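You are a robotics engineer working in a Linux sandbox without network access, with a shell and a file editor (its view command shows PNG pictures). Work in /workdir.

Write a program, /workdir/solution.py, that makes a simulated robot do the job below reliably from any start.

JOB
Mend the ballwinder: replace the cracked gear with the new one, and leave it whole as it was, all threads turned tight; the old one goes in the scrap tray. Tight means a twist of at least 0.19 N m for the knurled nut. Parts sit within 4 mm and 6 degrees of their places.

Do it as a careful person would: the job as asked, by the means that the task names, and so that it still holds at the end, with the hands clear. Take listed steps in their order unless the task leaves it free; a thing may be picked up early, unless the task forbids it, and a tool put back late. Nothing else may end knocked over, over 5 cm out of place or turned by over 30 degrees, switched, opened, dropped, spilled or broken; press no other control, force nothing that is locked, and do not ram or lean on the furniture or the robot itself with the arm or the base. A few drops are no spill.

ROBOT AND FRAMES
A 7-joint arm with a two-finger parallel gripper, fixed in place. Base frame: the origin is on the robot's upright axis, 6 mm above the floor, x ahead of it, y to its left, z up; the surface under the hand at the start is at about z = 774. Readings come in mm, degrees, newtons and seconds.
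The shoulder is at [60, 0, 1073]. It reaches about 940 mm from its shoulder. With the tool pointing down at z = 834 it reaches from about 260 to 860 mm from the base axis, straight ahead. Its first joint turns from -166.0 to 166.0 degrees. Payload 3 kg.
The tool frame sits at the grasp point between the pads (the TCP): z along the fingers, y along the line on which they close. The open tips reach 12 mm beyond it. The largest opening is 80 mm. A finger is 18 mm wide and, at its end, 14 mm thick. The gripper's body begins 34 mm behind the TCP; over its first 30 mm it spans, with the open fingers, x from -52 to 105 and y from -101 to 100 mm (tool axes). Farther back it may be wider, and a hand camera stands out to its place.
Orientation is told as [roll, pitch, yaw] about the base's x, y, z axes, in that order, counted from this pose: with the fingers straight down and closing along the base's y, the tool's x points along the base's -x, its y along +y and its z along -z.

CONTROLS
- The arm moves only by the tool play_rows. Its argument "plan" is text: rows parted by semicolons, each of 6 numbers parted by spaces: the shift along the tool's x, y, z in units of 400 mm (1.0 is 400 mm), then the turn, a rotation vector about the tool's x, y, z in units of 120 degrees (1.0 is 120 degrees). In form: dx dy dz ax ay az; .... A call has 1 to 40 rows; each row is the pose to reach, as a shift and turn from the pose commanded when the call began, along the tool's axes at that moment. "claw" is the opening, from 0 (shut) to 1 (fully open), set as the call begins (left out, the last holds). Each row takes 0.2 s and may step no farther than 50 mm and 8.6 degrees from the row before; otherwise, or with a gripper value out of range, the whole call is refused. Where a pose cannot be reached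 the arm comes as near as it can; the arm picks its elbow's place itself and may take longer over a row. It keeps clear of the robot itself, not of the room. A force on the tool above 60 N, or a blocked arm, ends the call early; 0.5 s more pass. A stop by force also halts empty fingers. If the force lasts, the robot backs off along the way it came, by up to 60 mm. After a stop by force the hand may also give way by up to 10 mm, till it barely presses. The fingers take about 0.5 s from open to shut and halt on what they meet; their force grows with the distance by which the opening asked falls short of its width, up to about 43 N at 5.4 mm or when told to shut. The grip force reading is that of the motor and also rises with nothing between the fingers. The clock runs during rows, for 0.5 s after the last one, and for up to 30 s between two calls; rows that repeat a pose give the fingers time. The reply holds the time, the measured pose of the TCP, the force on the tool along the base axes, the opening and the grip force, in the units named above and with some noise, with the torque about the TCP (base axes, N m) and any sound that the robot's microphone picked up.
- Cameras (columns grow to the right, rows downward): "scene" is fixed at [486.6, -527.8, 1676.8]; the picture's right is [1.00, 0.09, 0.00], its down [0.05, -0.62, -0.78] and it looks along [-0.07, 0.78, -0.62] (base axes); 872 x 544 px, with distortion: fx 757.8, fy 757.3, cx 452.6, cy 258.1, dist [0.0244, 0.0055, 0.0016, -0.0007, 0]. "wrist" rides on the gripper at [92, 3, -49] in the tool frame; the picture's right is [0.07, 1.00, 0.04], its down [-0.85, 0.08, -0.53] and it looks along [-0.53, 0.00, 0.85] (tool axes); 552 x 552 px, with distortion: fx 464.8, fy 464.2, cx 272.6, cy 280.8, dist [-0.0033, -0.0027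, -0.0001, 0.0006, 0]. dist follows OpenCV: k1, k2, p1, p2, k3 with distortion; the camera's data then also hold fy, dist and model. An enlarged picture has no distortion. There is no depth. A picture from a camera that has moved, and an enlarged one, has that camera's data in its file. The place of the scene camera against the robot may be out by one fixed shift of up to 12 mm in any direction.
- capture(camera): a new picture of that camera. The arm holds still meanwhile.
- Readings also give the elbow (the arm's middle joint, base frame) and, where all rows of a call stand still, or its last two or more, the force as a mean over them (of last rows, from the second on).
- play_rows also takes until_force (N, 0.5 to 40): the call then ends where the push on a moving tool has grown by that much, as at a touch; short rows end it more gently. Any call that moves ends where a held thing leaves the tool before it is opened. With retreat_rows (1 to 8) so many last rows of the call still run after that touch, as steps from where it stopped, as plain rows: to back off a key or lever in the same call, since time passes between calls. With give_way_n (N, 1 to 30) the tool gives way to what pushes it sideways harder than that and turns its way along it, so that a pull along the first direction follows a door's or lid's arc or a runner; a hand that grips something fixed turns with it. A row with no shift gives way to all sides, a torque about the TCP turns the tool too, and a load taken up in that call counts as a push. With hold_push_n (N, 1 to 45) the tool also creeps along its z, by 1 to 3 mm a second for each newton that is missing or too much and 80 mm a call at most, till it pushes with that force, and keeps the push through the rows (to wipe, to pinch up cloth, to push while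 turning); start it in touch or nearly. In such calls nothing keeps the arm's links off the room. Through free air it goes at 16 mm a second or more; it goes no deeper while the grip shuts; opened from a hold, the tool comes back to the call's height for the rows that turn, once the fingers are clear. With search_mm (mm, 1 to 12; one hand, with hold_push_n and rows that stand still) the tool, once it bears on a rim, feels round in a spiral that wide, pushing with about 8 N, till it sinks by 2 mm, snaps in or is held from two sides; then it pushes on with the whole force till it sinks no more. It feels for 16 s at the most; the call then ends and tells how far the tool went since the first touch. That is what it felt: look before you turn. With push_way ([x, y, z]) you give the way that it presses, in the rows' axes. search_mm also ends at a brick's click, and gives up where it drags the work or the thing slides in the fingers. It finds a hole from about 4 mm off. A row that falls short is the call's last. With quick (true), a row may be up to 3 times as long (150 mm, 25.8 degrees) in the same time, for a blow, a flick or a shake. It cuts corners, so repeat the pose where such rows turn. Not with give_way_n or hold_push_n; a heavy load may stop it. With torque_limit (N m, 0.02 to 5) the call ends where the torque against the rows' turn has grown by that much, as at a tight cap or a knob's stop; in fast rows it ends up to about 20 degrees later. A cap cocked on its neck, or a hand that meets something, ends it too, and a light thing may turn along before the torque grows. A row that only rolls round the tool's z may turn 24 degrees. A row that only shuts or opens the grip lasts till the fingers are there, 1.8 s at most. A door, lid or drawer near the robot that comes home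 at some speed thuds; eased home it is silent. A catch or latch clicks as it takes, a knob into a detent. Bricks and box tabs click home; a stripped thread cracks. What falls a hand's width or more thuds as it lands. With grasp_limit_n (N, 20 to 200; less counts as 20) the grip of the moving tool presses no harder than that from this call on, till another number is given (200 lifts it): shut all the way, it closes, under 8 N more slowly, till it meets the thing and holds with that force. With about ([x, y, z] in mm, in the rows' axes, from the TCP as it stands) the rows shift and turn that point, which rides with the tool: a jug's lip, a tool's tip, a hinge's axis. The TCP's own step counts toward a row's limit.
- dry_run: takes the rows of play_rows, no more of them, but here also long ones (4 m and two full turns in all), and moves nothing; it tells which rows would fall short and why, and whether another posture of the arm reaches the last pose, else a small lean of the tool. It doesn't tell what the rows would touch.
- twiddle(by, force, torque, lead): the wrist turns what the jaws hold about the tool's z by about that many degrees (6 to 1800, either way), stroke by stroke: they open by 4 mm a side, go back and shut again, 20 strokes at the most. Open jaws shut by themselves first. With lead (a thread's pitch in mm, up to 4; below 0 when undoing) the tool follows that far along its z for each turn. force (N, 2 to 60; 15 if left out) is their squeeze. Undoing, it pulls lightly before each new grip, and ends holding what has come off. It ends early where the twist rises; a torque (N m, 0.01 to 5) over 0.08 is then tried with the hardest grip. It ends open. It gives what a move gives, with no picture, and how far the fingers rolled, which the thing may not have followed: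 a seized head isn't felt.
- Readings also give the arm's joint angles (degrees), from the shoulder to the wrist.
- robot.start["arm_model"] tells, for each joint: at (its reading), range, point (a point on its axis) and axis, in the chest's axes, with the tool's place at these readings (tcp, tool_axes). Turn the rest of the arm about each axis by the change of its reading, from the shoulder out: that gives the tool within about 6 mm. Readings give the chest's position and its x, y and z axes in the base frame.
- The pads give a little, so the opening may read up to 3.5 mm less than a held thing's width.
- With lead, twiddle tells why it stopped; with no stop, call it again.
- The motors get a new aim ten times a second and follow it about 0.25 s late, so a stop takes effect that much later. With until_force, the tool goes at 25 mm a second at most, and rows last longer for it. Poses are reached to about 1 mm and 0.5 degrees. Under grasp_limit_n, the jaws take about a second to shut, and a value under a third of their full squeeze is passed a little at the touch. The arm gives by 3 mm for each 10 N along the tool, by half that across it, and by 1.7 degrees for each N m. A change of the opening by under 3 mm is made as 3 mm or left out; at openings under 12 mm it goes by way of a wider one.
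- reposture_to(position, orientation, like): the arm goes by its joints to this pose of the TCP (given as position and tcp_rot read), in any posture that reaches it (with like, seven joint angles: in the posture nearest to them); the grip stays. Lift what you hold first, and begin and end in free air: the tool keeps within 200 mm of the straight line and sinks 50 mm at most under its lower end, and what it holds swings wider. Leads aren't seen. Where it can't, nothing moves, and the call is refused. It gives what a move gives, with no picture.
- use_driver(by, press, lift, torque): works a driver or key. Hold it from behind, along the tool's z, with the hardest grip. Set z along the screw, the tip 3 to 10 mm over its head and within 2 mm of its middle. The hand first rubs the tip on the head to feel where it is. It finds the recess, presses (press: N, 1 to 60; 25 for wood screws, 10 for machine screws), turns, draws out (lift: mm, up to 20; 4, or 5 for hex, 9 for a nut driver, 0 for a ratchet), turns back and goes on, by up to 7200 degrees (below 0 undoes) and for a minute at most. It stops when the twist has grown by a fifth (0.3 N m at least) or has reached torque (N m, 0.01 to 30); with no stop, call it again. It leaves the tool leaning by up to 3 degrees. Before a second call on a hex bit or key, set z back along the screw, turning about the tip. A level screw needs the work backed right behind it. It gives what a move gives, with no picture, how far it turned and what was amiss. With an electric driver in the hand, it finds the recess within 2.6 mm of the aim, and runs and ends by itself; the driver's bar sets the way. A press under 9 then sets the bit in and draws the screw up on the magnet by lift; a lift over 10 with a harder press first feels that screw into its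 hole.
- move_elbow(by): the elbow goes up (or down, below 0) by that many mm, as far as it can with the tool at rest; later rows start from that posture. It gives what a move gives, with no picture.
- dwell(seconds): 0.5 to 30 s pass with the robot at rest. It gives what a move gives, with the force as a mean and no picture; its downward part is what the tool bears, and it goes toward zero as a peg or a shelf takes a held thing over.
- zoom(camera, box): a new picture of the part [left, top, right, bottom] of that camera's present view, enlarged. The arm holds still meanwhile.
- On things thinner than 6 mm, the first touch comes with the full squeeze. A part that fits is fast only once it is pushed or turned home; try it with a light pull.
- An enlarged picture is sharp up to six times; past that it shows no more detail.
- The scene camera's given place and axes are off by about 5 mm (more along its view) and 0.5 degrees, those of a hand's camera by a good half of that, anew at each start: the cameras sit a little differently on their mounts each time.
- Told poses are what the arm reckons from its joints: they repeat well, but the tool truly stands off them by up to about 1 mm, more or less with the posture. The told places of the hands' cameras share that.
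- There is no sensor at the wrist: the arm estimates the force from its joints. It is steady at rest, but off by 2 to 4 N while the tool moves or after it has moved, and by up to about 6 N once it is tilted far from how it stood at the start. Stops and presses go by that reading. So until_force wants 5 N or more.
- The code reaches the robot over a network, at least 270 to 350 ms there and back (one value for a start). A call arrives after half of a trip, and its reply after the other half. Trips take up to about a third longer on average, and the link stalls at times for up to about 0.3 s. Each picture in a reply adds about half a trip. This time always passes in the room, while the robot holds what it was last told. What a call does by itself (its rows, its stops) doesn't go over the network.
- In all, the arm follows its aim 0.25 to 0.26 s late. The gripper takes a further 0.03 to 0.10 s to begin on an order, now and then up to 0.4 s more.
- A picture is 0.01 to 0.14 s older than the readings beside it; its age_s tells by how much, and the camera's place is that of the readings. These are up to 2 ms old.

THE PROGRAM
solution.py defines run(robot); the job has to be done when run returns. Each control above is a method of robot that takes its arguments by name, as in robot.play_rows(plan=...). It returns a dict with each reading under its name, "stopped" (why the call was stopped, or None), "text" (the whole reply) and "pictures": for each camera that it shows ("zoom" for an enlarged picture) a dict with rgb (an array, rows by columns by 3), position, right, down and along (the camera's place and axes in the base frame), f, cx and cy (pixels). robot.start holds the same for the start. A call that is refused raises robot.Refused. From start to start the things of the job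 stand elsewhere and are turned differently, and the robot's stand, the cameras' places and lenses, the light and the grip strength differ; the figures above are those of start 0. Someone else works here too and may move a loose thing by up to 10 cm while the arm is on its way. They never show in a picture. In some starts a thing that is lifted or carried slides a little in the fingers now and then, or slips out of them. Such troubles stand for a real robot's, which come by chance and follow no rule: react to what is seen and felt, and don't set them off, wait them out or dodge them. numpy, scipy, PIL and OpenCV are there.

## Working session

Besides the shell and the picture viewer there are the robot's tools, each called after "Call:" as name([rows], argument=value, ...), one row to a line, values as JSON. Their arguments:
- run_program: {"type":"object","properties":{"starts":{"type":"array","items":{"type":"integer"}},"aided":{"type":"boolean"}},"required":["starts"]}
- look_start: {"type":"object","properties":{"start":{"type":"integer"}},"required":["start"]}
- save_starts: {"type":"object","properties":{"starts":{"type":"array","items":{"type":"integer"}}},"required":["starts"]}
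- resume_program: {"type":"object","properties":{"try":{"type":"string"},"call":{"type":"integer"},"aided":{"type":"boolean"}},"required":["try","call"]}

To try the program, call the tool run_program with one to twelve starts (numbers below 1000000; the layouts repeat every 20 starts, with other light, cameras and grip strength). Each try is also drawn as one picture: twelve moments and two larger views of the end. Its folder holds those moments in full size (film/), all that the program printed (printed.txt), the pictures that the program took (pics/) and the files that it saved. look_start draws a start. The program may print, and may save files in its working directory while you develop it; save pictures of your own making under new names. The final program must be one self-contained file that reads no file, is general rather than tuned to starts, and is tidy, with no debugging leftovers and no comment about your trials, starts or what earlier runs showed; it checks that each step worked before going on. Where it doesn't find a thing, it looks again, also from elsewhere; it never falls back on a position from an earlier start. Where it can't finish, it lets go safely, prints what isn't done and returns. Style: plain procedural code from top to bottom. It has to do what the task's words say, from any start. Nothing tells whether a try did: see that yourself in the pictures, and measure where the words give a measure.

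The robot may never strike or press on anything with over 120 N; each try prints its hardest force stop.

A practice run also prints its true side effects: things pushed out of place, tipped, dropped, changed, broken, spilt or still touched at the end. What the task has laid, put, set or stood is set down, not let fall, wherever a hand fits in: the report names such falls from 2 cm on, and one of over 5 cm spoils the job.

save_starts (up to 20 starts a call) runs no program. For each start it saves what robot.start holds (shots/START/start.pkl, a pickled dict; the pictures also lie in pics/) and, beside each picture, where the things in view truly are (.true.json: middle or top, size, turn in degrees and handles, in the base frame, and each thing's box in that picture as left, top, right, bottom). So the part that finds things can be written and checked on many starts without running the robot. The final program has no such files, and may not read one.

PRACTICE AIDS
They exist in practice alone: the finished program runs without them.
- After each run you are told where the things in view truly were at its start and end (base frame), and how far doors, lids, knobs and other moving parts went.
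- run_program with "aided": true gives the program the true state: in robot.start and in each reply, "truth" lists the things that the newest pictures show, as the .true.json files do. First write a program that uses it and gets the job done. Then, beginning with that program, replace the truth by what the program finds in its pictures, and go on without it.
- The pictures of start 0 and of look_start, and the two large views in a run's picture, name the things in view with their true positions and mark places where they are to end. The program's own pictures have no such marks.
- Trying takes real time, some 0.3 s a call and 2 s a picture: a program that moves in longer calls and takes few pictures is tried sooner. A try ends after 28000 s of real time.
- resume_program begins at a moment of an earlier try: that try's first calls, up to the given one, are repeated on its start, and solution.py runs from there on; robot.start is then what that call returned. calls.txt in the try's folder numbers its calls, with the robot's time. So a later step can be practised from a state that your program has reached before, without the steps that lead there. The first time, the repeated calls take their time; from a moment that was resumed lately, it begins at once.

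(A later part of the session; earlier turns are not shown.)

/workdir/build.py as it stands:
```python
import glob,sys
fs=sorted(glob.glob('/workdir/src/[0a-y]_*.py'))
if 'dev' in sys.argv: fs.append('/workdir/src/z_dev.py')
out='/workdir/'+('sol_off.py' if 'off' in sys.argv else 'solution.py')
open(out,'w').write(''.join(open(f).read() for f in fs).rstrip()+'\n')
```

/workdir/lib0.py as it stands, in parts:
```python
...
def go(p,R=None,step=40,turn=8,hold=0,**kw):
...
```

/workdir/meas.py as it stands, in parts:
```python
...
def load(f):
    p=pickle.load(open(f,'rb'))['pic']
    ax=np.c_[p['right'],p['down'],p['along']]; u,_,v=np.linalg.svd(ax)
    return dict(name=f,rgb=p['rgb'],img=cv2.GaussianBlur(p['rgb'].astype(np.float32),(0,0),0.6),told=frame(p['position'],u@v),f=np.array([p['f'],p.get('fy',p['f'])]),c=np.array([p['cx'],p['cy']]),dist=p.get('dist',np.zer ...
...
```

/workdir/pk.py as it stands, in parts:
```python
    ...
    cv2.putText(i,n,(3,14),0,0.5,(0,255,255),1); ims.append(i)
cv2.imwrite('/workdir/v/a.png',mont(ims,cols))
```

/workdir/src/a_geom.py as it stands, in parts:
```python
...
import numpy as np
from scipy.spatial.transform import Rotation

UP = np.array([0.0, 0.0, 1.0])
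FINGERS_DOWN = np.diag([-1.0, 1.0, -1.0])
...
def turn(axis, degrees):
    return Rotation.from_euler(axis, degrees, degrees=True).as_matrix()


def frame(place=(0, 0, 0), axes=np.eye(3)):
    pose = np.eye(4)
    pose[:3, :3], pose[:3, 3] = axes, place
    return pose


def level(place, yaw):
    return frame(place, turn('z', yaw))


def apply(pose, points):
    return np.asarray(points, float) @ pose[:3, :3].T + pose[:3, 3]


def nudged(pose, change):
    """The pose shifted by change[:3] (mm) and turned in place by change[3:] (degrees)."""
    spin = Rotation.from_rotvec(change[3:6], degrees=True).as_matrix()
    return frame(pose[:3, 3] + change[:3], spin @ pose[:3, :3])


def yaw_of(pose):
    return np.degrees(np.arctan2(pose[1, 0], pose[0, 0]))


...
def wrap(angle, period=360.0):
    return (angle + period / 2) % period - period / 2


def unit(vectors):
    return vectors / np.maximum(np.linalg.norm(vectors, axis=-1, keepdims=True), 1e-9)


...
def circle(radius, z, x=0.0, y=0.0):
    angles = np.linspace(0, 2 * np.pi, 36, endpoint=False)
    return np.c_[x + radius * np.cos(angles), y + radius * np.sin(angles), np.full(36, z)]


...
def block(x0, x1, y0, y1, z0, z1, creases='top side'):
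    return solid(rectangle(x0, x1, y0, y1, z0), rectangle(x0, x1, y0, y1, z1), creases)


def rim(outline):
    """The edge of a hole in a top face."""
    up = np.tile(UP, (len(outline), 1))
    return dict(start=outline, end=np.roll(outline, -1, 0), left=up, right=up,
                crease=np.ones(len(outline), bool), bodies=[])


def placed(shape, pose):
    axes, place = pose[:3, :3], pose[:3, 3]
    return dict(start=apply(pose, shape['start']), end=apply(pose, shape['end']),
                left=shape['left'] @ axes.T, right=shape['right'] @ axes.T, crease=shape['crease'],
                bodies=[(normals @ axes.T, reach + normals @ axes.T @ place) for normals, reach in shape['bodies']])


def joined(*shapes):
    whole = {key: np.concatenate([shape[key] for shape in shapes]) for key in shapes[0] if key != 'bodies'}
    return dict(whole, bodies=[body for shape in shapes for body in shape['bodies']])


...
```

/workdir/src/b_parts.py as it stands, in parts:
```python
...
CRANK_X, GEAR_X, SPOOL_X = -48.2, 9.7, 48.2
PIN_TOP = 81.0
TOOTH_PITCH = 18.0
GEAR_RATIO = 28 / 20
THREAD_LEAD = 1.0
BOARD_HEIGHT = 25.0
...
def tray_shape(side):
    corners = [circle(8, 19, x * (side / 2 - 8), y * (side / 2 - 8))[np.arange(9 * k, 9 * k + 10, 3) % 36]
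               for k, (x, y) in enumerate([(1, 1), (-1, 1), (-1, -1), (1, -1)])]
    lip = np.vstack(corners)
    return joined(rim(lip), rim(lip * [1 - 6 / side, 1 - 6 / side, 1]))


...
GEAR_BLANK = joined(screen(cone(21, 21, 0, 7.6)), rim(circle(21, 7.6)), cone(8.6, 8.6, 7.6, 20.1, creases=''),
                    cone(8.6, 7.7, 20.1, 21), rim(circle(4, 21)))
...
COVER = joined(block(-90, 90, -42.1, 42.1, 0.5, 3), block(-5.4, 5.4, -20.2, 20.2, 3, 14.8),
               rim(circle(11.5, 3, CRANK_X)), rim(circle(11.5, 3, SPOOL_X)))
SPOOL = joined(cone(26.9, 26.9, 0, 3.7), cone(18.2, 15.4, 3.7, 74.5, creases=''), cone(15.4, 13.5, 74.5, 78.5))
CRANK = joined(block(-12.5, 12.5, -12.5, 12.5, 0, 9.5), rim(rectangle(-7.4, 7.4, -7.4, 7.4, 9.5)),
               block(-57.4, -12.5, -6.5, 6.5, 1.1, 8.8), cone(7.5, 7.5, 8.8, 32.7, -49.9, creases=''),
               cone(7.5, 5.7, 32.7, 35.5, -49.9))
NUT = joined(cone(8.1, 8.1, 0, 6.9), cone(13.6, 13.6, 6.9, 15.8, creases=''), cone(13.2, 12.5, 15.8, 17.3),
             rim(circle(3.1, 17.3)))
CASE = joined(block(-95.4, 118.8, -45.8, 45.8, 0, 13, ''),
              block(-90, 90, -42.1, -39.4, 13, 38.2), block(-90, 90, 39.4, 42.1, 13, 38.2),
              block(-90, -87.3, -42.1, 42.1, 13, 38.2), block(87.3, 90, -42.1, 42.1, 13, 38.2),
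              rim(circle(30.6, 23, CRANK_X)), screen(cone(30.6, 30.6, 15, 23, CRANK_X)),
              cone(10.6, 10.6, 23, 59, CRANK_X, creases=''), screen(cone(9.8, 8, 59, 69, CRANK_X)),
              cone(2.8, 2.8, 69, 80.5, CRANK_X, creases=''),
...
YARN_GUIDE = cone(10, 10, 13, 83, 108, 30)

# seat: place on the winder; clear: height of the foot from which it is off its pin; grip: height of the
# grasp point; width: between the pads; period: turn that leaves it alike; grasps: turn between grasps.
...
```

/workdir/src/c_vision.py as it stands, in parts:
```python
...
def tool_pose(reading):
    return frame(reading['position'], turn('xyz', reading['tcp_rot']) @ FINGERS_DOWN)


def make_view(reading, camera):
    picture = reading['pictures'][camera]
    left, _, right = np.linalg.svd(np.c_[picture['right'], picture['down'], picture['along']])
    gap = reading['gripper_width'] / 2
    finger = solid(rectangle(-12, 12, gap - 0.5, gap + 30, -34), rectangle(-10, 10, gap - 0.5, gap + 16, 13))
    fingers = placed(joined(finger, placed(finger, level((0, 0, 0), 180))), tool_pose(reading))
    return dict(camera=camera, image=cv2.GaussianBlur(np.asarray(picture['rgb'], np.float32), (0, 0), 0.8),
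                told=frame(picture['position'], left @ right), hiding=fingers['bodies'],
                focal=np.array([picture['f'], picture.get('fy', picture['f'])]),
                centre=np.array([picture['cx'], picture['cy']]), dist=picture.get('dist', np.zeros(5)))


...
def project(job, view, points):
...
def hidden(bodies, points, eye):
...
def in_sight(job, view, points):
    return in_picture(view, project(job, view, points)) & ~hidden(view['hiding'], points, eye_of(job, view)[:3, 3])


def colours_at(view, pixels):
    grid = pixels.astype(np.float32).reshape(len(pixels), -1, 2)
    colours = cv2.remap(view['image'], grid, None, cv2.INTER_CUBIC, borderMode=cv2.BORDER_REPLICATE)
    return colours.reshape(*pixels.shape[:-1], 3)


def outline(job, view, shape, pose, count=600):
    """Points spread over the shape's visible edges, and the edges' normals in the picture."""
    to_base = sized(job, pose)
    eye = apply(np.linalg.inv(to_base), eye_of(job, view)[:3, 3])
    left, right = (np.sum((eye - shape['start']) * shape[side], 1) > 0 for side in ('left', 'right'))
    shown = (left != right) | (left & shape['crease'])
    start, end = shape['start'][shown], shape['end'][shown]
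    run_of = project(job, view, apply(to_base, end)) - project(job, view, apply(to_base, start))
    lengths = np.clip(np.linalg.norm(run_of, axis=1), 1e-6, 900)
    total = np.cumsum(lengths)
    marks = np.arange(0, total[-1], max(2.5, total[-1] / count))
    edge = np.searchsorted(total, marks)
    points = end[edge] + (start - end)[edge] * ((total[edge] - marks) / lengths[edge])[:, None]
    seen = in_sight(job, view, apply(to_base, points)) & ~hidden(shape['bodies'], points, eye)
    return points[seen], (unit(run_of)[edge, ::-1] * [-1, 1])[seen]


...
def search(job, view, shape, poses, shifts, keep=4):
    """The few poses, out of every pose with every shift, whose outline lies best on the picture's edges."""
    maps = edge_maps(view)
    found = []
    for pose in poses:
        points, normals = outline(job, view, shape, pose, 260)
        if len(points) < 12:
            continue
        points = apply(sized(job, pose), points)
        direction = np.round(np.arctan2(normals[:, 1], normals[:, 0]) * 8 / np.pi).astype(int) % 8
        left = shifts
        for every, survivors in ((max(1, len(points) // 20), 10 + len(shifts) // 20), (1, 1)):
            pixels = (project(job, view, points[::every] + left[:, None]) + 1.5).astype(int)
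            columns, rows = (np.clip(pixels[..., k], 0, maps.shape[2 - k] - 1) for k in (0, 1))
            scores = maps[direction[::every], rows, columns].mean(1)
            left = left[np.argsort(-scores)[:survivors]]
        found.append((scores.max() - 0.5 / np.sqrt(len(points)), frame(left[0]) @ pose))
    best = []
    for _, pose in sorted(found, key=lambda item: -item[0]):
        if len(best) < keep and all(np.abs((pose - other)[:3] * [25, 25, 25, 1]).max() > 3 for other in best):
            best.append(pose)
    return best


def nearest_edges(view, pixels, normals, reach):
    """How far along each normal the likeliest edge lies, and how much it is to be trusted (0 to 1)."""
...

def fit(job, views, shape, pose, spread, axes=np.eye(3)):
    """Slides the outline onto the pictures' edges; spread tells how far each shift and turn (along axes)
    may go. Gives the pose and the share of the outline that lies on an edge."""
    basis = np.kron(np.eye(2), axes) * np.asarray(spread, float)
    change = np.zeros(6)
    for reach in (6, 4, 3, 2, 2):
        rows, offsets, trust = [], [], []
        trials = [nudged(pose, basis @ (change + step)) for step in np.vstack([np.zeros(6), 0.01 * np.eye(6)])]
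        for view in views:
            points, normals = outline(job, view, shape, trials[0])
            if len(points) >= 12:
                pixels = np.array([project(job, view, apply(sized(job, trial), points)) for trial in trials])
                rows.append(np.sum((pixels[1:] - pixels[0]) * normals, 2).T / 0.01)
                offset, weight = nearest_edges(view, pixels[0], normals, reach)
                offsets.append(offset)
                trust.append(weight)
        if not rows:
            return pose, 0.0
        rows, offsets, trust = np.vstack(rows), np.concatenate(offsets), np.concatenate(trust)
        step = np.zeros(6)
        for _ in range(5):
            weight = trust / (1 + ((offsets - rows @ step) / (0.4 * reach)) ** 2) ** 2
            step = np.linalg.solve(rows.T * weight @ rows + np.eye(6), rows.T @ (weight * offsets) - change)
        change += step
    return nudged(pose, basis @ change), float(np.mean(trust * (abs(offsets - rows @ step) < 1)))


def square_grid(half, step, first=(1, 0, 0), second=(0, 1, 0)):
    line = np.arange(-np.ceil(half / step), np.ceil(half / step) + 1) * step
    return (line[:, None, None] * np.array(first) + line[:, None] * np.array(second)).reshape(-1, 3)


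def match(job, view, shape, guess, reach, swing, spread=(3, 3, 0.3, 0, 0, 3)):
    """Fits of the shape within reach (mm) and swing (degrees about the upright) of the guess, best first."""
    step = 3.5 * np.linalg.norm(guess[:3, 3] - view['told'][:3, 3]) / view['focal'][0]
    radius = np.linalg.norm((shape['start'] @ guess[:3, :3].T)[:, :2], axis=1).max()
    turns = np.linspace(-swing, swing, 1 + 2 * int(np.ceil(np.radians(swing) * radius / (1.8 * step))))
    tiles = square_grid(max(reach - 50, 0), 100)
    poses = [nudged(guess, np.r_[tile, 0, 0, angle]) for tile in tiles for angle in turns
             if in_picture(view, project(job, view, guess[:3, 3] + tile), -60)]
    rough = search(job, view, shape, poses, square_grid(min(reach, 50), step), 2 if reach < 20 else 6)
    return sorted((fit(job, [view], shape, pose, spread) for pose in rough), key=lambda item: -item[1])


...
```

```bash
cd /workdir && python3 - <<'EOF'
import re
p='src/b_parts.py'; s=open(p).read()
s=s.replace('''    corners = [circle(8, 19, x * (side / 2 - 8), y * (side / 2 - 8))[np.arange(9 * k, 9 * k + 10, 3) % 36]
               for k, (x, y) in enumerate([(1, 1), (-1, 1), (-1, -1), (1, -1)])]
    lip = np.vstack(corners)
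    return joined(rim(lip), rim(lip * [1 - 6 / side, 1 - 6 / side, 1]))
''','''    inner = side / 2 - 10.5
    return rim(np.vstack([circle(10.5, 19, x * inner, y * inner)[np.arange(9 * k, 9 * k + 10, 3) % 36]
                          for k, (x, y) in enumerate([(1, 1), (-1, 1), (-1, -1), (1, -1)])]))
''')
s=s.replace("GEAR_RATIO = 28 / 20\n","")
s=s[:s.index('# seat: place')]+'''# seat: its place on the winder; clear: the height at which its foot is off the pin; grip: the height of the
# grasp point; width: what the pads hold there; across: the hand's yaw on it; period: a turn that leaves it alike.
GEAR_FACTS = dict(shape=GEAR_BLANK, seat=(GEAR_X, 0, 15.1), clear=40, grip=21.5, width=15.5, across=0,
                  period=TOOTH_PITCH)
PARTS = {
    'spool': dict(shape=SPOOL, seat=(SPOOL_X, 0, 42.3), clear=67, grip=62, width=31.3, across=0, period=10),
    'nut': dict(shape=NUT, seat=(CRANK_X, 0, 69.3), clear=PIN_TOP, grip=17, width=25, across=0, period=10),
    'crank': dict(shape=CRANK, seat=(CRANK_X, 0, 59.7), clear=PIN_TOP, grip=13.5, width=23.9, across=0, period=360),
    'cover': dict(shape=COVER, seat=(0, 0, 38.4), clear=PIN_TOP, grip=16.8, width=10.5, across=90, period=360),
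    'old gear': GEAR_FACTS,
    'new gear': GEAR_FACTS,
}


def shape_of(job, name, without=None):
    if name == 'winder':
        return joined(CASE, *[placed(PARTS[part]['shape'], frame(PARTS[part]['seat']))
                              for part in job['fitted'] if part != without])
    return tray_shape(job['tray side']) if name == 'tray' else PARTS[name]['shape']


def sized(job, pose):
    return pose @ np.diag([job['scale']] * 3 + [1.0])


def on_winder(job, place):
    return job['where']['winder'] @ frame(np.array(place) * job['scale'])


def seat_of(job, name):
    return on_winder(job, PARTS[name]['seat'])
'''
open(p,'w').write(s)

p='src/a_geom.py'; s=open(p).read()
s=s.replace('''def yaw_of(pose):''','''def raised(pose, height):
    return frame(height * UP) @ pose


def spun(pose, degrees):
    return frame(pose[:3, 3], turn('z', degrees) @ pose[:3, :3])


def difference(pose, other):
    """The shift and turn that nudge the other pose into this one."""
    spin = Rotation.from_matrix(pose[:3, :3] @ other[:3, :3].T).as_rotvec(degrees=True)
    return np.r_[pose[:3, 3] - other[:3, 3], spin]


def distance(pose, other):
    return np.linalg.norm(pose[:3, 3] - other[:3, 3])


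def yaw_of(pose):''')
open(p,'w').write(s)

p='src/c_vision.py'; s=open(p).read()
s=s.replace('''def make_view(reading, camera):
    picture = reading['pictures'][camera]
''','''def take_picture(job, camera):
    picture, reading = job['robot'].capture(camera=camera)['pictures'][camera], job['reading']
''')
s=s.replace('''def outline(job, view, shape, pose, count=600):
    """Points spread over the shape's visible edges, and the edges' normals in the picture."""''','''def outline(job, view, shape, pose, count=600, whole=False):
    """Points spread over the edges that the shape shows, and those edges' normals in the picture. Unless the
    whole is asked for, only the points that are in the picture and not behind something else."""''')
s=s.replace('''    seen = in_sight(job, view, apply(to_base, points)) & ~hidden(shape['bodies'], points, eye)''','''    seen = (whole or in_sight(job, view, apply(to_base, points))) & ~hidden(shape['bodies'], points, eye)''')
s=s.replace("outline(job, view, shape, pose, 260)","outline(job, view, shape, pose, 260, whole=shifts.max() > 20)")
s=s[:s.index("    return sorted((fit(job, [view], shape, pose, spread)")]+'''    fits = []
    for pose, quality in (fit(job, view, shape, pose, spread) for pose in rough):
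        seen, whole = (len(outline(job, view, shape, pose, whole=flag)[0]) for flag in (False, True))
        fits.append((quality * min(1, 2 * seen / whole), pose))
    return sorted(fits, key=lambda item: -item[0]) or [(0.0, guess)]


def tooth_wave(job, view, pose, radius, teeth):
    """The ripple of light along a gear's teeth, as a complex number: angle 0 if one lies on the pose's x axis."""
    angles = np.linspace(0, 2 * np.pi, 24 * teeth, endpoint=False)
    wave = 0
    for ring in (radius - 1, radius, radius + 1):
        points = apply(sized(job, pose), np.c_[ring * np.cos(angles), ring * np.sin(angles), 0 * angles + 7.6])
        light = colours_at(view, project(job, view, points))[:, 0].clip(1).reshape(teeth, 24) ** 2
        seen = in_sight(job, view, points).reshape(teeth, 24).all(1, keepdims=True)
        wave += np.mean((seen * light / light.mean(1, keepdims=True)).ravel() * np.exp(1j * teeth * angles)) / 3
    return wave
'''
a=s.index('def fit(job'); b=s.index('def square_grid')
s=s[:a]+'''def fit(job, view, shape, pose, spread, axes=np.eye(3)):
    """Slides the outline onto the picture's edges; spread tells how freely each shift and turn (along the
    axes) may go. Gives the pose and the share of the outline that lies on an edge."""
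    basis = np.kron(np.eye(2), axes) * np.asarray(spread, float)
    change = np.zeros(6)
    for reach in (6, 4, 3, 2, 2):
        trials = [nudged(pose, basis @ (change + step)) for step in np.vstack([np.zeros(6), 0.01 * np.eye(6)])]
        points, normals = outline(job, view, shape, trials[0])
        if len(points) < 12:
            return pose, 0.0
        pixels = np.array([project(job, view, apply(sized(job, trial), points)) for trial in trials])
        rows = np.sum((pixels[1:] - pixels[0]) * normals, 2).T / 0.01
        offsets, trust = nearest_edges(view, pixels[0], normals, reach)
        step = np.zeros(6)
        for _ in range(5):
            weight = trust / (1 + ((offsets - rows @ step) / (0.4 * reach)) ** 2) ** 2
            step = np.linalg.solve(rows.T * weight @ rows + np.eye(6), rows.T @ (weight * offsets) - change)
        change += step
    return nudged(pose, basis @ change), float(np.mean(trust * (abs(offsets - rows @ step) < 1)))


'''+s[b:]
s=s.replace("def match(job, view, shape, guess, reach, swing, spread=(3, 3, 0.3, 0, 0, 3)):","def match(job, view, shape, guess, reach, swing, spread=(3, 3, 0.3, 0, 0, 3)):")
open(p,'w').write(s)
EOF
cat > src/d_motion.py <<'EOF'


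# ---------------------------------------------------------------- moving the arm

SHOULDER = np.array([60.0, 0.0, 1073.0])
FINGERTIP = 12.0
HAND_UNDERSIDE = np.array([(x, y, -34) for x in np.linspace(-54, 112, 24) for y in np.linspace(-101, 101, 21)
                           if abs(x) < 33 or (abs(y) < 35 and not 0 < x < 60)])


class Mishap(Exception):
    """A step did not work out."""


def hand(place, yaw):
    """Fingers down, with the wrist camera looking toward yaw."""
    return frame(place, turn('z', yaw) @ FINGERS_DOWN)


def hand_yaw(pose):
    return np.degrees(np.arctan2(-pose[0, 1], pose[1, 1]))


def bearing(pose):
    return np.degrees(np.arctan2(pose[1, 3] - SHOULDER[1], pose[0, 3] - SHOULDER[0]))


def wrist_turn(pose):
    """How far the last joint is from the middle of its range, which spans some 160 degrees either way."""
    return wrap(hand_yaw(pose) - bearing(pose) - 45)


def overreach(pose):
    wrist = pose[:3, 3] - 207 * pose[:3, 2] - SHOULDER
    return max(0.0, np.linalg.norm(wrist - 88 * unit(wrist * [1, 1, 0])) - 690)


def way(start, end, stride=40.0, twist=8.0):
    """Poses from start to end, with the wrist turning the way round that its range allows."""
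    shift = end[:3, 3] - start[:3, 3]
    spin = wrist_turn(end) - wrist_turn(start) + wrap(bearing(end) - bearing(start))
    lean = difference(spun(end, -spin), start)[3:]
    count = int(np.ceil(max(np.linalg.norm(shift) / stride, (abs(spin) + np.linalg.norm(lean)) / twist, 1)))
    return [spun(nudged(start, part * np.r_[shift, lean]), part * spin) for part in np.arange(1, count + 1) / count]


def play(job, poses, **options):
    """Leads the tool through the poses. Tells whether it was stopped on the way."""
    stopped = False
    while poses and not stopped:
        steps = np.linalg.inv(job['aim']) @ np.array(poses[:40])
        spins = Rotation.from_matrix(steps[:, :3, :3]).as_rotvec(degrees=True)
        count = 1 + np.argmax(np.r_[np.linalg.norm(spins[:-1], axis=1) > 155, True])
        rows = np.c_[steps[:, :3, 3] / 400, spins / 120][:count]
        plan = '; '.join(' '.join(f'{value:.6f}' for value in row) for row in rows)
        reading = job['reading'] = job['robot'].play_rows(plan=plan, **options)
        stopped = bool(reading['stopped']) or 'out of reach' in reading['text']
        job['aim'], poses = tool_pose(reading) if stopped else poses[count - 1], poses[count:]
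        name = job['held']
        if name and reading['gripper_width'] < 0.3 * PARTS[name]['width']:
            job['held'], job['where'][name] = None, tool_pose(reading) @ job['grip']
            job['lost'].add(name)
            raise Mishap(f'the {name} slipped out of the fingers')
    return stopped


def set_jaws(job, gap, force=200):
    play(job, [job['aim']], claw=min(gap / 80, 1.0), grasp_limit_n=force)
    return job['reading']['gripper_width']


def feel(job, goal, force=8, stride=2.0):
    """Goes slowly toward the goal. Tells whether something was in the way."""
    return play(job, way(job['aim'], goal, stride), until_force=force)


def above(job, pose):
    """The pose raised until the fingers and what they hold pass over the winder."""
    depth = FINGERTIP
    if job['held']:
        corners = apply(sized(job, pose @ job['grip']), PARTS[job['held']]['shape']['start'])
        depth = max(depth, pose[2, 3] - corners[:, 2].min())
    top = on_winder(job, shape_of(job, 'winder')['start'].max(0))[2, 3]
    return raised(pose, max(0.0, top + 18 + depth - pose[2, 3]))


def travel(job, goal, **options):
    """Straight up to a safe height, and through free air to above the goal."""
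    corners = [job['aim'], above(job, job['aim']), above(job, goal)]
    poses = [pose for start, end in zip(corners, corners[1:]) if np.abs(difference(end, start)).max() > 0.01
             for pose in way(start, end)]
    play(job, poses or [job['aim']], **options)
    if job['reading']['stopped']:
        raise Mishap('the arm was stopped on its way')
    job['aim'] = nudged(job['aim'], 0.4 * difference(tool_pose(job['reading']), job['aim']))


def obstacles(job, without):
    """The bodies that the hand has to keep off, with walls for the things that stand round the board."""
    x, y = job['board size'] / 2
    board = joined(block(-x, x, -y, y, -BOARD_HEIGHT, 0), block(-x - 300, x + 300, y + 70, y + 400, -25, 250),
                   block(-x - 300, -x - 70, -y, y + 70, -25, 120), block(x + 70, x + 300, -y, y + 70, -25, 120))
    things = [placed(board, job['board']),
              placed(joined(shape_of(job, 'winder', without), YARN_GUIDE), sized(job, job['where']['winder']))]
    things += [placed(PARTS[name]['shape'], sized(job, pose)) for name, pose in job['where'].items()
               if name in PARTS and name != without and name not in job['fitted']]
    return joined(*things)['bodies']


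def crowding(bodies, pose, gap):
    """Zero for a hand that is a centimetre clear of the bodies; it grows as the hand comes nearer."""
    fingers = [(x, side * (gap / 2 + y), z) for x in (-9, 0, 9) for side in (-1, 1)
               for y, z in ((0, 12), (7, 12), (14, 12), (18, -3), (22, -18))]
    points = apply(pose, np.vstack([HAND_UNDERSIDE, fingers]))
    return sum(max(0.0, 10 - (points @ normals.T - reach).max(1).min()) ** 2 for normals, reach in bodies)


def handiest(job, name, hands):
    """Of these poses of the hand on a part, the one with the most room and the easiest reach."""
    bodies = obstacles(job, name)
    return min(hands, key=lambda pose: crowding(bodies, pose, opening(job, name)) + 5 * overreach(pose)
               + 5 * max(0.0, abs(wrist_turn(pose)) - 150) + 0.01 * abs(wrist_turn(pose) + 60))


def opening(job, name):
    return PARTS[name]['width'] * job['scale'] + (10 if name == 'nut' else 16)
EOF
cat > src/e_look.py <<'EOF'


# ---------------------------------------------------------------- finding things

GOOD_FIT = 0.5
ANY_WAY = (3, 3, 3, 1, 1, 3)


def overview(job, point, yaw, height):
    """A picture of the point, taken with the fingers that high over it."""
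    pose = hand(point + height * UP, yaw)
    eye = pose @ job['camera']
    pose[:3, 3] += point - eye[:3, 3] - eye[:3, 2] * (point[2] - eye[2, 3]) / eye[2, 2]
    outward = (pose[:3, 3] - SHOULDER) * [1, 1, 0]
    pose[:3, 3] += unit(outward) * (max(0.0, 300 - np.linalg.norm(outward)) - 1.2 * overreach(pose))
    travel(job, pose, **({} if job['held'] else {'claw': 1.0}))
    return look(job)


def look(job):
    """A wrist picture. What the hand holds is measured in it, since it may have slid."""
    view = take_picture(job, 'wrist')
    if job['held']:
        tool = tool_pose(job['reading'])
        shape = PARTS[job['held']]['shape']
        view['hiding'] = view['hiding'] + placed(shape, sized(job, tool @ job['grip']))['bodies']
    return view


def ground_colours(job, views, points):
    """The logarithm of each point's colour, from the picture that has it nearest its middle; NaN if unseen."""
    colours, nearest = np.full(points.shape, np.nan), np.full(points.shape[:2], np.inf)
    for view in views:
        pixels = project(job, view, points)
        away = np.linalg.norm(pixels - view['centre'], axis=2)
        better = in_sight(job, view, points.reshape(-1, 3)).reshape(away.shape) & (away < nearest)
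        colours[better], nearest[better] = np.log(colours_at(view, pixels).clip(0) + 8)[better], away[better]
    return colours


def largest_patch(mask):
    _, labels, stats, _ = cv2.connectedComponentsWithStats(mask.astype(np.uint8))
    return labels == 1 + np.argmax(np.r_[stats[1:, cv2.CC_STAT_AREA], 0])


def find_board(job, views, height):
    """Sets the purple board's pose (y away from the robot) and size. Tells whether it was seen."""
    points = square_grid(1100, 5).reshape(441, 441, 3) + height * UP
    red, green, blue = np.moveaxis(ground_colours(job, views, points), 2, 0)
    purple = ((blue - green > 0.04) & (red - green > -0.05) & (red + blue - 2 * green > 0.25)).astype(np.uint8)
    purple = cv2.morphologyEx(purple, cv2.MORPH_OPEN, np.ones((3, 3)))
    patch = largest_patch(cv2.dilate(purple, np.ones((9, 9)))) & (purple > 0)
    if patch.sum() < 800:
        return False
    middle, sides, yaw = cv2.minAreaRect(points[patch][:, :2].astype(np.float32))
    board = level((*middle, height), yaw + 90 * (sides[1] > sides[0]))
    job['board'] = spun(board, 180 * (board[:2, 1] @ (board[:2, 3] - SHOULDER[:2]) < 0))
    job['board size'] = np.sort(sides)[::-1] + 5
    return True


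def first_sight(job):
    """Finds the board in the scene picture, else from the wrist, and then the winder on it."""
    start, height = job['aim'], 800.0
    view = take_picture(job, 'wrist')
    job['camera'] = np.linalg.inv(start) @ view['told']
    job['where']['winder'] = frame(height * UP)
    views = [take_picture(job, 'scene'), view]
    for aside in (0, -35, 35, -70, 70):
        seen = find_board(job, views, height)
        if aside or not seen:
            ahead = bearing(start) + aside
            views.append(overview(job, apply(level((60, 0, height), ahead), (600, 0, 0)), ahead, 350))
            views[0] = take_picture(job, 'scene')
            seen = find_board(job, views, height)
        if seen:
            view = overview(job, job['board'][:3, 3] + 40 * UP, bearing(job['board']) + aside, 270)
            quality, pose = max((match(job, view, shape_of(job, 'winder'), raised(job['board'], rise), 150,
                                       180 if aside else 36, ANY_WAY)[0] for rise in (-24, -12, 0, 12, 24)),
                                key=lambda item: item[0])
            if quality > GOOD_FIT:
                job['where']['winder'] = level(pose[:3, 3], yaw_of(pose))
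                return view, pose
    raise Mishap('the ballwinder was not found')


def agree(job, sightings):
    """Sets the camera's seat on its bracket and the winder's size and pose so that all sightings agree."""
    shape, winder = shape_of(job, 'winder'), job['where']['winder']
    outlines = [outline(job, view, shape, pose, 200) for view, pose in sightings]
    pixels = [project(job, view, apply(sized(job, pose), points))
              for (view, pose), (points, _) in zip(sightings, outlines)]

    def misfit(values):
        job['mount'], job['scale'] = nudged(np.eye(4), values[:6]), 1 + values[6] / 100
        job['where']['winder'] = spun(frame(values[7:10]) @ winder, values[10])
        errors = [np.sum((project(job, view, apply(sized(job, job['where']['winder']), points)) - seen) * normals, 1)
                  for (view, _), (points, normals), seen in zip(sightings, outlines, pixels)]
        return np.r_[np.concatenate(errors) / 4, values[:7] / [3, 3, 3, 0.3, 0.3, 0.3, 4]]

    misfit(least_squares(misfit, np.zeros(11), loss='soft_l1').x)


def calibrate(job):
    """Looks at the winder from all round, then touches the spool's top for the true height."""
    sightings = [first_sight(job)]
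    for yaw, height, aside in ((-80, 170, 0), (-30, 160, 40), (30, 150, -40), (90, 200, 0), (160, 150, 0)):
        winder = job['where']['winder']
        view = overview(job, apply(winder, (aside, 0, 40)), bearing(winder) + yaw, height)
        quality, pose = max((match(job, view, shape_of(job, 'winder'), raised(winder, rise), 36, 2, ANY_WAY)[0]
                             for rise in (-14, -7, 0, 7, 14)), key=lambda item: item[0])
        if quality > GOOD_FIT:
            sightings.append((view, pose))
            agree(job, sightings)
    if len(sightings) < 5:
        raise Mishap('the ballwinder could not be measured')
    top = on_winder(job, (SPOOL_X, 0, SPOOL_TOP))
    touch = hand(top[:3, 3] + FINGERTIP * UP, yaw_of(top) + 90)
    travel(job, touch, claw=0.0)
    if not feel(job, raised(touch, -12), force=6, stride=1.5):
        raise Mishap('the spool was not felt where it was seen')
    error = job['aim'][2, 3] - touch[2, 3]
    job['where']['winder'] = raised(job['where']['winder'], error)
    job['mount'] = frame(-error * job['camera'][2, :3]) @ job['mount']
    return [view for view, _ in sightings]
EOF
sed -i 's/^PIN_TOP = 81.0/PIN_TOP, SPOOL_TOP = 81.0, 120.8/' src/b_parts.py
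sed -i 's/^from scipy.spatial.transform import Rotation/from scipy.optimize import least_squares\nfrom scipy.spatial.transform import Rotation/' src/a_geom.py
cat > src/g_run.py <<'EOF'


def run(robot):
    job = dict(robot=robot, reading=robot.start, aim=tool_pose(robot.start), mount=np.eye(4), scale=1.0, where={},
               fitted=['old gear', 'cover', 'spool', 'crank', 'nut'], held=None, lost=set())
    views = calibrate(job)
    height = job['where']['winder'][2, 3]
    find_board(job, [take_picture(job, 'scene')], height)
    for x in (190, -190):
        views.append(overview(job, apply(job['board'], (x, -60, 0)), yaw_of(job['board']) + 90, 360))
    find_board(job, views, height)
    done(job)
EOF
cat > src/z_dev.py <<'EOF'


# ---- dev hooks
import pickle as _pk, time as _tm
_D = dict(n=0, truth={})
def _truth(r):
    for t in r.get('truth') or []:
        _D['truth'][t['name']] = t
class _Spy:
    def __init__(s, robot): s.r = robot; s.start = robot.start; s.Refused = robot.Refused
    def capture(s, camera):
        _D['n'] += 1; r = s.r.capture(camera=camera); _truth(r); _D['last'] = r; return r
    def play_rows(s, **kw):
        _D['n'] += 1; r = s.r.play_rows(**kw); _truth(r)
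        known = ('time','position','tcp_rot','wrist_force','ft_torque','gripper_width','grasp_force','elbow','chest position','chest axes','joint angles',"joints allow a turn about the tool's z of")
        with open('log.txt', 'a') as f:
            print(_D['n'], 'rows', kw['plan'].count(';') + 1, {k: (round(float(v), 2)) for k, v in kw.items() if k != 'plan'}, 't', r['time'], r['position'], r['tcp_rot'], 'F', r['wrist_force'], 'Tz', r['ft_torque'][2], 'w', r['gripper_width'],
                  [l for l in r['text'].split('\n') if l.split(':')[0] not in known], file=f)
        return r
def _log(*a):
    with open('log.txt', 'a') as f: print(*a, file=f)
_take = take_picture
def take_picture(job, camera):
    view = _take(job, camera)
    r = _D['last']; pic = dict(r['pictures'][camera]); pic['rgb'] = cv2.imencode('.png', np.asarray(pic['rgb']))[1]
    _pk.dump(dict(pic=pic, camera=camera, truth=r.get('truth'), job={k: ({a: b for a, b in v.items() if a != 'pictures'} if k == 'reading' else v) for k, v in job.items() if k != 'robot'}), open('p%03d.pkl' % _D['n'], 'wb'))
    _log(_D['n'], 'picture', camera)
    return view
_match = match
def match(job, view, shape, guess, reach, swing, *a, **k):
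    m = _match(job, view, shape, guess, reach, swing, *a, **k)
    _log('   match', len(shape['start']), reach, swing, [round(q, 2) for q, _ in m[:3]], difference(m[0][1], guess).round(1))
    return m
_feel = feel
def feel(job, goal, *a, **k):
    s = _feel(job, goal, *a, **k)
    _log('   feel', s, 'short by', round(job['aim'][2, 3] - goal[2, 3], 1))
    return s
def done(job):
    T = _D['truth']; w = job['where']['winder']
    if T:
        c = T['gear cover']; b = T['ballwinder base']; B = T.get('purple project board')
        print('scale %.3f true %.3f' % (job['scale'], b['size'][0] / 215.3), 'err', (w[:3, 3] - [*c['centre'][:2], b['foot_top_z'][0]]).round(1), 'yaw', round(wrap(yaw_of(w) - b['yaw']), 1), 'mount', difference(job['mount'], np.eye(4)).round(1),
          'board', (job['board'][:2, 3] - B['centre'][:2]).round(), round(wrap(yaw_of(job['board']) - B['yaw']), 1), job['board size'].round(), B['size'])
_run = run
def run(robot):
    _run(_Spy(robot))
EOF
python3 build.py dev && python3 -c "import solution"
```

```text
(no output)
```

Call:
run_program(starts=[0,1,2,3], aided=true)

```text
start 0: the program ran to its end; ended at 46 s after 22 calls; force stops 0; side effects: none; picture: runs/013_start0/film.png
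truly, at the start (base frame, mm): ballwinder base middle [538.0, 400.0, 839.0], turned -52.0 degrees; large gear middle [501.0, 448.0, 841.0], turned -52.0 degrees; new gear middle [640.0, 238.0, 809.0], turned 65.0 degrees; gear cover middle [531.0, 410.0, 845.0], turned -52.0 degrees; winding spool middle [560.0, 372.0, 880.0], turned -52.0 degrees; crank middle [487.0, 466.0, 876.0], turned 128.0 degrees; knurled nut middle [501.0, 448.0, 876.0], turned -52.0 degrees; scrap top [451.0, 605.0, 802.0], turned 164.0 degrees; small orange t-shirt middle [125.0, 610.0, 806.0], its own corners (two of the hem, then the upper outer ends) [[185.0, 559.0, 776.0], [127.0, 603.0, 776.0], [158.0, 715.0, 775.0], [111.0, 517.0, 775.0]], the middle of its top edge [80.0, 685.0, 779.0], 20% lying open; button blank middle [60.0, 711.0, 778.0], turned -56.0 degrees; button blank middle [20.0, 754.0, 778.0], turned -41.0 degrees
truly, at the end (base frame, mm): ballwinder base middle [538.0, 400.0, 839.0], turned -52.0 degrees; large gear middle [501.0, 448.0, 841.0], turned -52.0 degrees; new gear middle [640.0, 238.0, 809.0], turned 65.0 degrees; gear cover middle [531.0, 410.0, 845.0], turned -52.0 degrees; winding spool middle [560.0, 372.0, 880.0], turned -52.0 degrees; crank middle [487.0, 466.0, 876.0], turned 128.0 degrees; knurled nut middle [501.0, 448.0, 876.0], turned -52.0 degrees; scrap top [451.0, 605.0, 802.0], turned 164.0 degrees
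truly, parts that move: iron heat dial turns from 0 (shut) to 270 (open) degrees: 0 at the start, 0 to 0 on the way, 0 at the end; starch bottle trigger turns from 0 (shut) to 20 (open) degrees: -0 at the start, -0 to -0 on the way, -0 at the end
scale 0.977 true 1.003 err [ 1.4 -0.2  2.6] yaw -0.5 mount [ 4.8  1.1 -0.6  2.  -0.7  2.1] board [ -7. -12.] -1.0 [585. 231.] [590.0, 229.0, 24.0]

start 1: the program crashed; ended at 28 s after 14 calls; force stops 0; side effects: none; picture: runs/013_start1/film.png
truly, at the start (base frame, mm): ballwinder base middle [491.0, 290.0, 852.0], turned -34.0 degrees; large gear middle [439.0, 325.0, 853.0], turned -34.0 degrees; new gear middle [577.0, 78.0, 821.0], turned 115.0 degrees; gear cover middle [481.0, 297.0, 857.0], turned -34.0 degrees; winding spool middle [522.0, 269.0, 894.0], turned -34.0 degrees; crank middle [420.0, 339.0, 890.0], turned 146.0 degrees; knurled nut middle [439.0, 325.0, 890.0], turned -34.0 degrees; scrap top [375.0, 484.0, 814.0], turned 130.0 degrees; purple project board middle [505.0, 253.0, 798.0], turned -49.0 degrees; scrap tray middle [375.0, 484.0, 820.0], turned 130.0 degrees
truly, at the end (base frame, mm): ballwinder base middle [491.0, 290.0, 852.0], turned -34.0 degrees; large gear middle [439.0, 325.0, 853.0], turned -34.0 degrees; new gear middle [577.0, 78.0, 821.0], turned 115.0 degrees; gear cover middle [481.0, 297.0, 857.0], turned -34.0 degrees; winding spool middle [522.0, 269.0, 894.0], turned -34.0 degrees; crank middle [420.0, 339.0, 890.0], turned 146.0 degrees; knurled nut middle [439.0, 325.0, 890.0], turned -34.0 degrees; scrap top [375.0, 484.0, 814.0], turned 130.0 degrees; purple project board middle [505.0, 253.0, 798.0], turned -49.0 degrees; scrap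 tray middle [375.0, 484.0, 820.0], turned 130.0 degrees; ballwinder leaflet middle [683.0, 518.0, 919.0], turned -52.0 degrees; starch bottle trigger middle [834.0, 328.0, 966.0], turned to -0.0 degrees (shut 0.0, open 20.0); starch bottle middle [860.0, 312.0, 899.0], turned -33.0 degrees; iron heat dial middle [395.0, 660.0, 865.0], turned to 0.0 degrees (shut 0.0, open 270.0); iron middle [383.0, 651.0, 862.0], turned 38.0 degrees
truly, parts that move: starch bottle trigger turns from 0 (shut) to 20 (open) degrees: -0 at the start, -0 to -0 on the way, -0 at the end; iron heat dial turns from 0 (shut) to 270 (open) degrees: 0 at the start, 0 to 0 on the way, 0 at the end
Traceback (most recent call last):
  File "solution.py", line 690, in run
    _run(_Spy(robot))
    ~~~~^^^^^^^^^^^^^
  File "solution.py", line 637, in run
    views = calibrate(job)
  File "solution.py", line 622, in calibrate
    raise Mishap('the ballwinder could not be measured')
<run_path>.Mishap: the ballwinder could not be measured

start 2: the program ran to its end; ended at 45 s after 21 calls; force stops 0; side effects: none; picture: runs/013_start2/film.png
truly, at the start (base frame, mm): ballwinder base middle [240.0, 539.0, 850.0], turned 6.0 degrees; large gear middle [182.0, 532.0, 851.0], turned 6.0 degrees; new gear middle [407.0, 535.0, 821.0], turned 133.0 degrees; gear cover middle [229.0, 537.0, 855.0], turned 6.0 degrees; winding spool middle [275.0, 543.0, 890.0], turned 6.0 degrees; crank middle [160.0, 530.0, 886.0], turned -174.0 degrees; knurled nut middle [182.0, 532.0, 886.0], turned 6.0 degrees; scrap top [-4.0, 636.0, 815.0], turned 168.0 degrees; purple project board middle [226.0, 588.0, 798.0], turned 3.0 degrees; scrap tray middle [-4.0, 636.0, 821.0],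 turned 168.0 degrees
truly, at the end (base frame, mm): ballwinder base middle [240.0, 539.0, 850.0], turned 6.0 degrees; large gear middle [182.0, 532.0, 851.0], turned 6.0 degrees; new gear middle [407.0, 535.0, 821.0], turned 133.0 degrees; gear cover middle [229.0, 537.0, 855.0], turned 6.0 degrees; winding spool middle [275.0, 543.0, 890.0], turned 6.0 degrees; crank middle [160.0, 530.0, 886.0], turned -174.0 degrees; knurled nut middle [182.0, 532.0, 886.0], turned 6.0 degrees; scrap top [-4.0, 636.0, 815.0], turned 168.0 degrees
truly, parts that move: iron heat dial turns from 0 (shut) to 270 (open) degrees: 0 at the start, 0 to 0 on the way, 0 at the end
scale 1.000 true 0.980 err [ 1.2  0.1 -2.5] yaw -3.2 mount [  9.8  -8.9 -28.9  -1.2  -1.1   6.3] board [9. 2.] -1.7 [630. 259.] [604.0, 229.0, 24.0]

start 3: the program ran to its end; ended at 46 s after 22 calls; force stops 0; side effects: none; picture: runs/013_start3/film.png
truly, at the start (base frame, mm): ballwinder base middle [215.0, 607.0, 834.0], turned -16.0 degrees; large gear middle [159.0, 622.0, 835.0], turned -16.0 degrees; new gear middle [440.0, 521.0, 804.0], turned 150.0 degrees; gear cover middle [204.0, 610.0, 839.0], turned -16.0 degrees; winding spool middle [250.0, 597.0, 874.0], turned -16.0 degrees; crank middle [137.0, 628.0, 869.0], turned 165.0 degrees; knurled nut middle [159.0, 622.0, 870.0], turned -16.0 degrees; scrap top [17.0, 624.0, 798.0], turned 3.0 degrees; purple project board middle [258.0, 580.0, 782.0], turned 3.0 degrees; scrap tray middle [17.0, 624.0, 803.0], turned 3.0 degrees; starch bottle trigger middle [394.0, 892.0, 951.0], turned to -0.0 degrees (shut 0.0, open 20.0)
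truly, at the end (base frame, mm): ballwinder base middle [215.0, 607.0, 834.0], turned -16.0 degrees; large gear middle [159.0, 622.0, 835.0], turned -16.0 degrees; new gear middle [440.0, 521.0, 804.0], turned 150.0 degrees; gear cover middle [204.0, 610.0, 839.0], turned -16.0 degrees; winding spool middle [250.0, 597.0, 874.0], turned -16.0 degrees; crank middle [137.0, 628.0, 869.0], turned 165.0 degrees; knurled nut middle [159.0, 622.0, 870.0], turned -16.0 degrees; scrap top [17.0, 624.0, 798.0], turned 3.0 degrees
truly, parts that move: starch bottle trigger turns from 0 (shut) to 20 (open) degrees: -0 at the start, -0 to -0 on the way, -0 at the end; iron heat dial turns from 0 (shut) to 270 (open) degrees: 0 at the start, 0 to 0 on the way, 0 at the end
scale 0.958 true 0.980 err [-0.8 -0.3  3.6] yaw -1.0 mount [ 3.3  0.3 -2.7 -0.9 -0.8  3.4] board [31.  2.] -0.3 [654. 230.] [591.0, 218.0, 23.0]
```

```bash
cd /workdir && cat > off.py <<'EOF'
import os; os.system('python3 /workdir/build.py off')
from sol_off import *
import sol_off as S
import pickle,time,glob,json,sys
np.set_printoptions(suppress=True,linewidth=200,legacy='1.25')
class Cam:
    def __init__(s,pic): s.pic=pic
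    def capture(s,camera): return dict(pictures={camera:s.pic})
def P(f):
    d=pickle.load(open(f,'rb')); pic=dict(d['pic']); pic['rgb']=cv2.imdecode(pic['rgb'],1)
    job=dict(d['job'],robot=Cam(pic))
    return job,take_picture(job,d['camera']),{t['name']:t for t in d['truth'] or []}
def pics(run): return sorted(glob.glob(f'/workdir/runs/{run}/p[0-9]*.pkl'),key=lambda f:int(f.split('/p')[-1][:-4]))
def draw(job,v,items,scale=1,label=None):
    im=cv2.resize(v['image'].clip(0,255).astype(np.uint8)[...,::-1],None,fx=scale,fy=scale,interpolation=cv2.INTER_CUBIC)
    for k,(sh,pose) in enumerate(items):
        pts,_=outline(job,v,sh,pose)
        for u in project(job,v,apply(sized(job,pose),pts)):
            u=(u+.5)*scale-.5
            cv2.circle(im,(int(round(u[0])),int(round(u[1]))),1,[(0,0,255),(0,255,0),(255,0,255),(0,255,255)][k%4],-1)
    if label: cv2.putText(im,label,(4,18),0,0.6,(0,255,255),2)
    return im
def sheet(ims,cols,size=None,out='/workdir/v/a.png'):
    if size: ims=[cv2.resize(i,(size,size*ims[0].shape[0]//ims[0].shape[1]),interpolation=cv2.INTER_AREA) for i in ims]
    ims=list(ims)+[np.zeros_like(ims[0])]*(-len(ims)%cols)
    cv2.imwrite(out,np.vstack([np.hstack(ims[k:k+cols]) for k in range(0,len(ims),cols)]))
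EOF
grep -h "match\|feel" runs/013_start0/log.txt | head -32; cat > t3.py <<'EOF'
from off import *
ims=[]
for r in ('013_start0','013_start1'):
    for f in pics(r)[2:6]:
        job,v,T=P(f); b=T['ballwinder base']; c=T['gear cover']
        job['mount']=np.eye(4); job['scale']=b['size'][0]/215.3
        g=level((*c['centre'][:2],b['foot_top_z'][0]),b['yaw']); sh=shape_of(job,'winder')
        q,p=match(job,v,sh,g,15,2,ANY_WAY)[0]
        print(f[-8:],round(q,2),difference(p,g).round(1))
        ims.append(draw(job,v,[(sh,p)]))
sheet(ims,4,440)
EOF
python3 t3.py
```

```text
   match 1984 150 36 [0.38, 0.33, 0.27] [-13.4  11.4   1.   -1.   -1.   -8.7]
   match 1984 150 36 [0.68, 0.66, 0.33] [-24.8   9.4  13.3   0.3  -0.4  -8.1]
   match 1984 150 36 [0.63, 0.34, 0.3] [-25.1   9.2   1.8   0.3  -0.3  -8.1]
   match 1984 150 36 [0.64, 0.62, 0.31] [-25.3   8.9  -9.8   0.1  -0.3  -8.2]
   match 1984 150 36 [0.34, 0.33, 0.29] [-25.6   0.4  -3.8   1.   -2.9  -8.6]
   match 1984 36 2 [0.35] [-0.4 -8.4  4.8 -0.3  0.2 -0.1]
   match 1984 36 2 [0.68] [-1.7 -7.3  7.3 -0.4 -0.4  0. ]
   match 1984 36 2 [0.68] [-1.8 -7.4  0.4 -0.4 -0.4  0. ]
   match 1984 36 2 [0.68] [-1.9 -7.3 -6.5 -0.4 -0.3  0. ]
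   match 1984 36 2 [0.36, 0.34] [-1.1 -4.8 -1.4  0.1 -2.6  0.4]
   match 1984 36 2 [0.34] [ 6.2  0.7 -0.3 -0.4 -0.8 -0.3]
   match 1984 36 2 [0.63] [ 0.7 -0.3  6.5  0.  -0.1 -0.1]
   match 1984 36 2 [0.63] [ 0.6 -0.3 -0.5  0.  -0.1 -0.1]
   match 1984 36 2 [0.63] [ 0.6 -0.3 -7.4  0.  -0.1 -0. ]
   match 1984 36 2 [0.36, 0.27] [-2.9 -0.3 -0.9  1.6 -1.9 -0.1]
   match 1984 36 2 [0.4] [-0.7  6.1 -0.6 -0.1  0.8  0.4]
   match 1984 36 2 [0.57, 0.53] [-1.6  1.7  6.9 -0.5 -0.6  0.1]
   match 1984 36 2 [0.62] [-2.5  1.3  0.8 -0.8  0.3  0. ]
   match 1984 36 2 [0.64] [-2.5  1.4 -6.1 -0.8  0.2  0.1]
   match 1984 36 2 [0.37, 0.36] [-4.1  0.2 -1.1  0.6 -1.1  0.1]
   match 1984 36 2 [0.38] [ 5.4  0.7  1.5 -0.6 -0.9 -0. ]
   match 1984 36 2 [0.44] [ 6.3 -2.5  4.3 -1.  -1.6 -0.1]
   match 1984 36 2 [0.72] [ 5.6 -5.8  9.1 -1.4 -0.2  0. ]
   match 1984 36 2 [0.71] [ 5.7 -6.   2.3 -1.5 -0.3  0. ]
   match 1984 36 2 [0.72] [ 5.8 -6.  -4.6 -1.5 -0.3  0. ]
   match 1984 36 2 [0.38] [-3.6  3.3 -0.5  0.9 -1.  -1.5]
   match 1984 36 2 [0.36, 0.35] [-0.2  2.3  0.1  0.4 -0.5 -1.4]
   match 1984 36 2 [0.48] [ 3.4  3.   4.7 -0.4  0.1 -1.3]
   match 1984 36 2 [0.65] [ 6.2  2.9  0.4 -0.5 -1.7 -1. ]
   match 1984 36 2 [0.59] [ 5.1  2.2 -6.3 -1.4 -0.4 -1.1]
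   feel True short by 14.2
p004.pkl 0.64 [ 5.1  3.1  1.6  0.2 -0.3  0.3]
p006.pkl 0.68 [ 3.6 -4.7  1.8 -0.4 -0.4  0.3]
p008.pkl 0.64 [ 5.4  0.1  1.7  0.  -0.4  0.3]
p010.pkl 0.63 [ 3.   4.9  1.5  0.2 -0.2  0.3]
p004.pkl 0.68 [ 4.1 -2.9  0.7 -0.2 -0.1  0.2]
p006.pkl 0.79 [-1.1 -5.1  2.  -0.4  0.1 -0.1]
p008.pkl 0.81 [ 2.5 -4.   1.9 -0.3 -0.1 -0.1]
p010.pkl 0.79 [ 4.7  0.6  1.9 -0.1 -0.5 -0.2]
```

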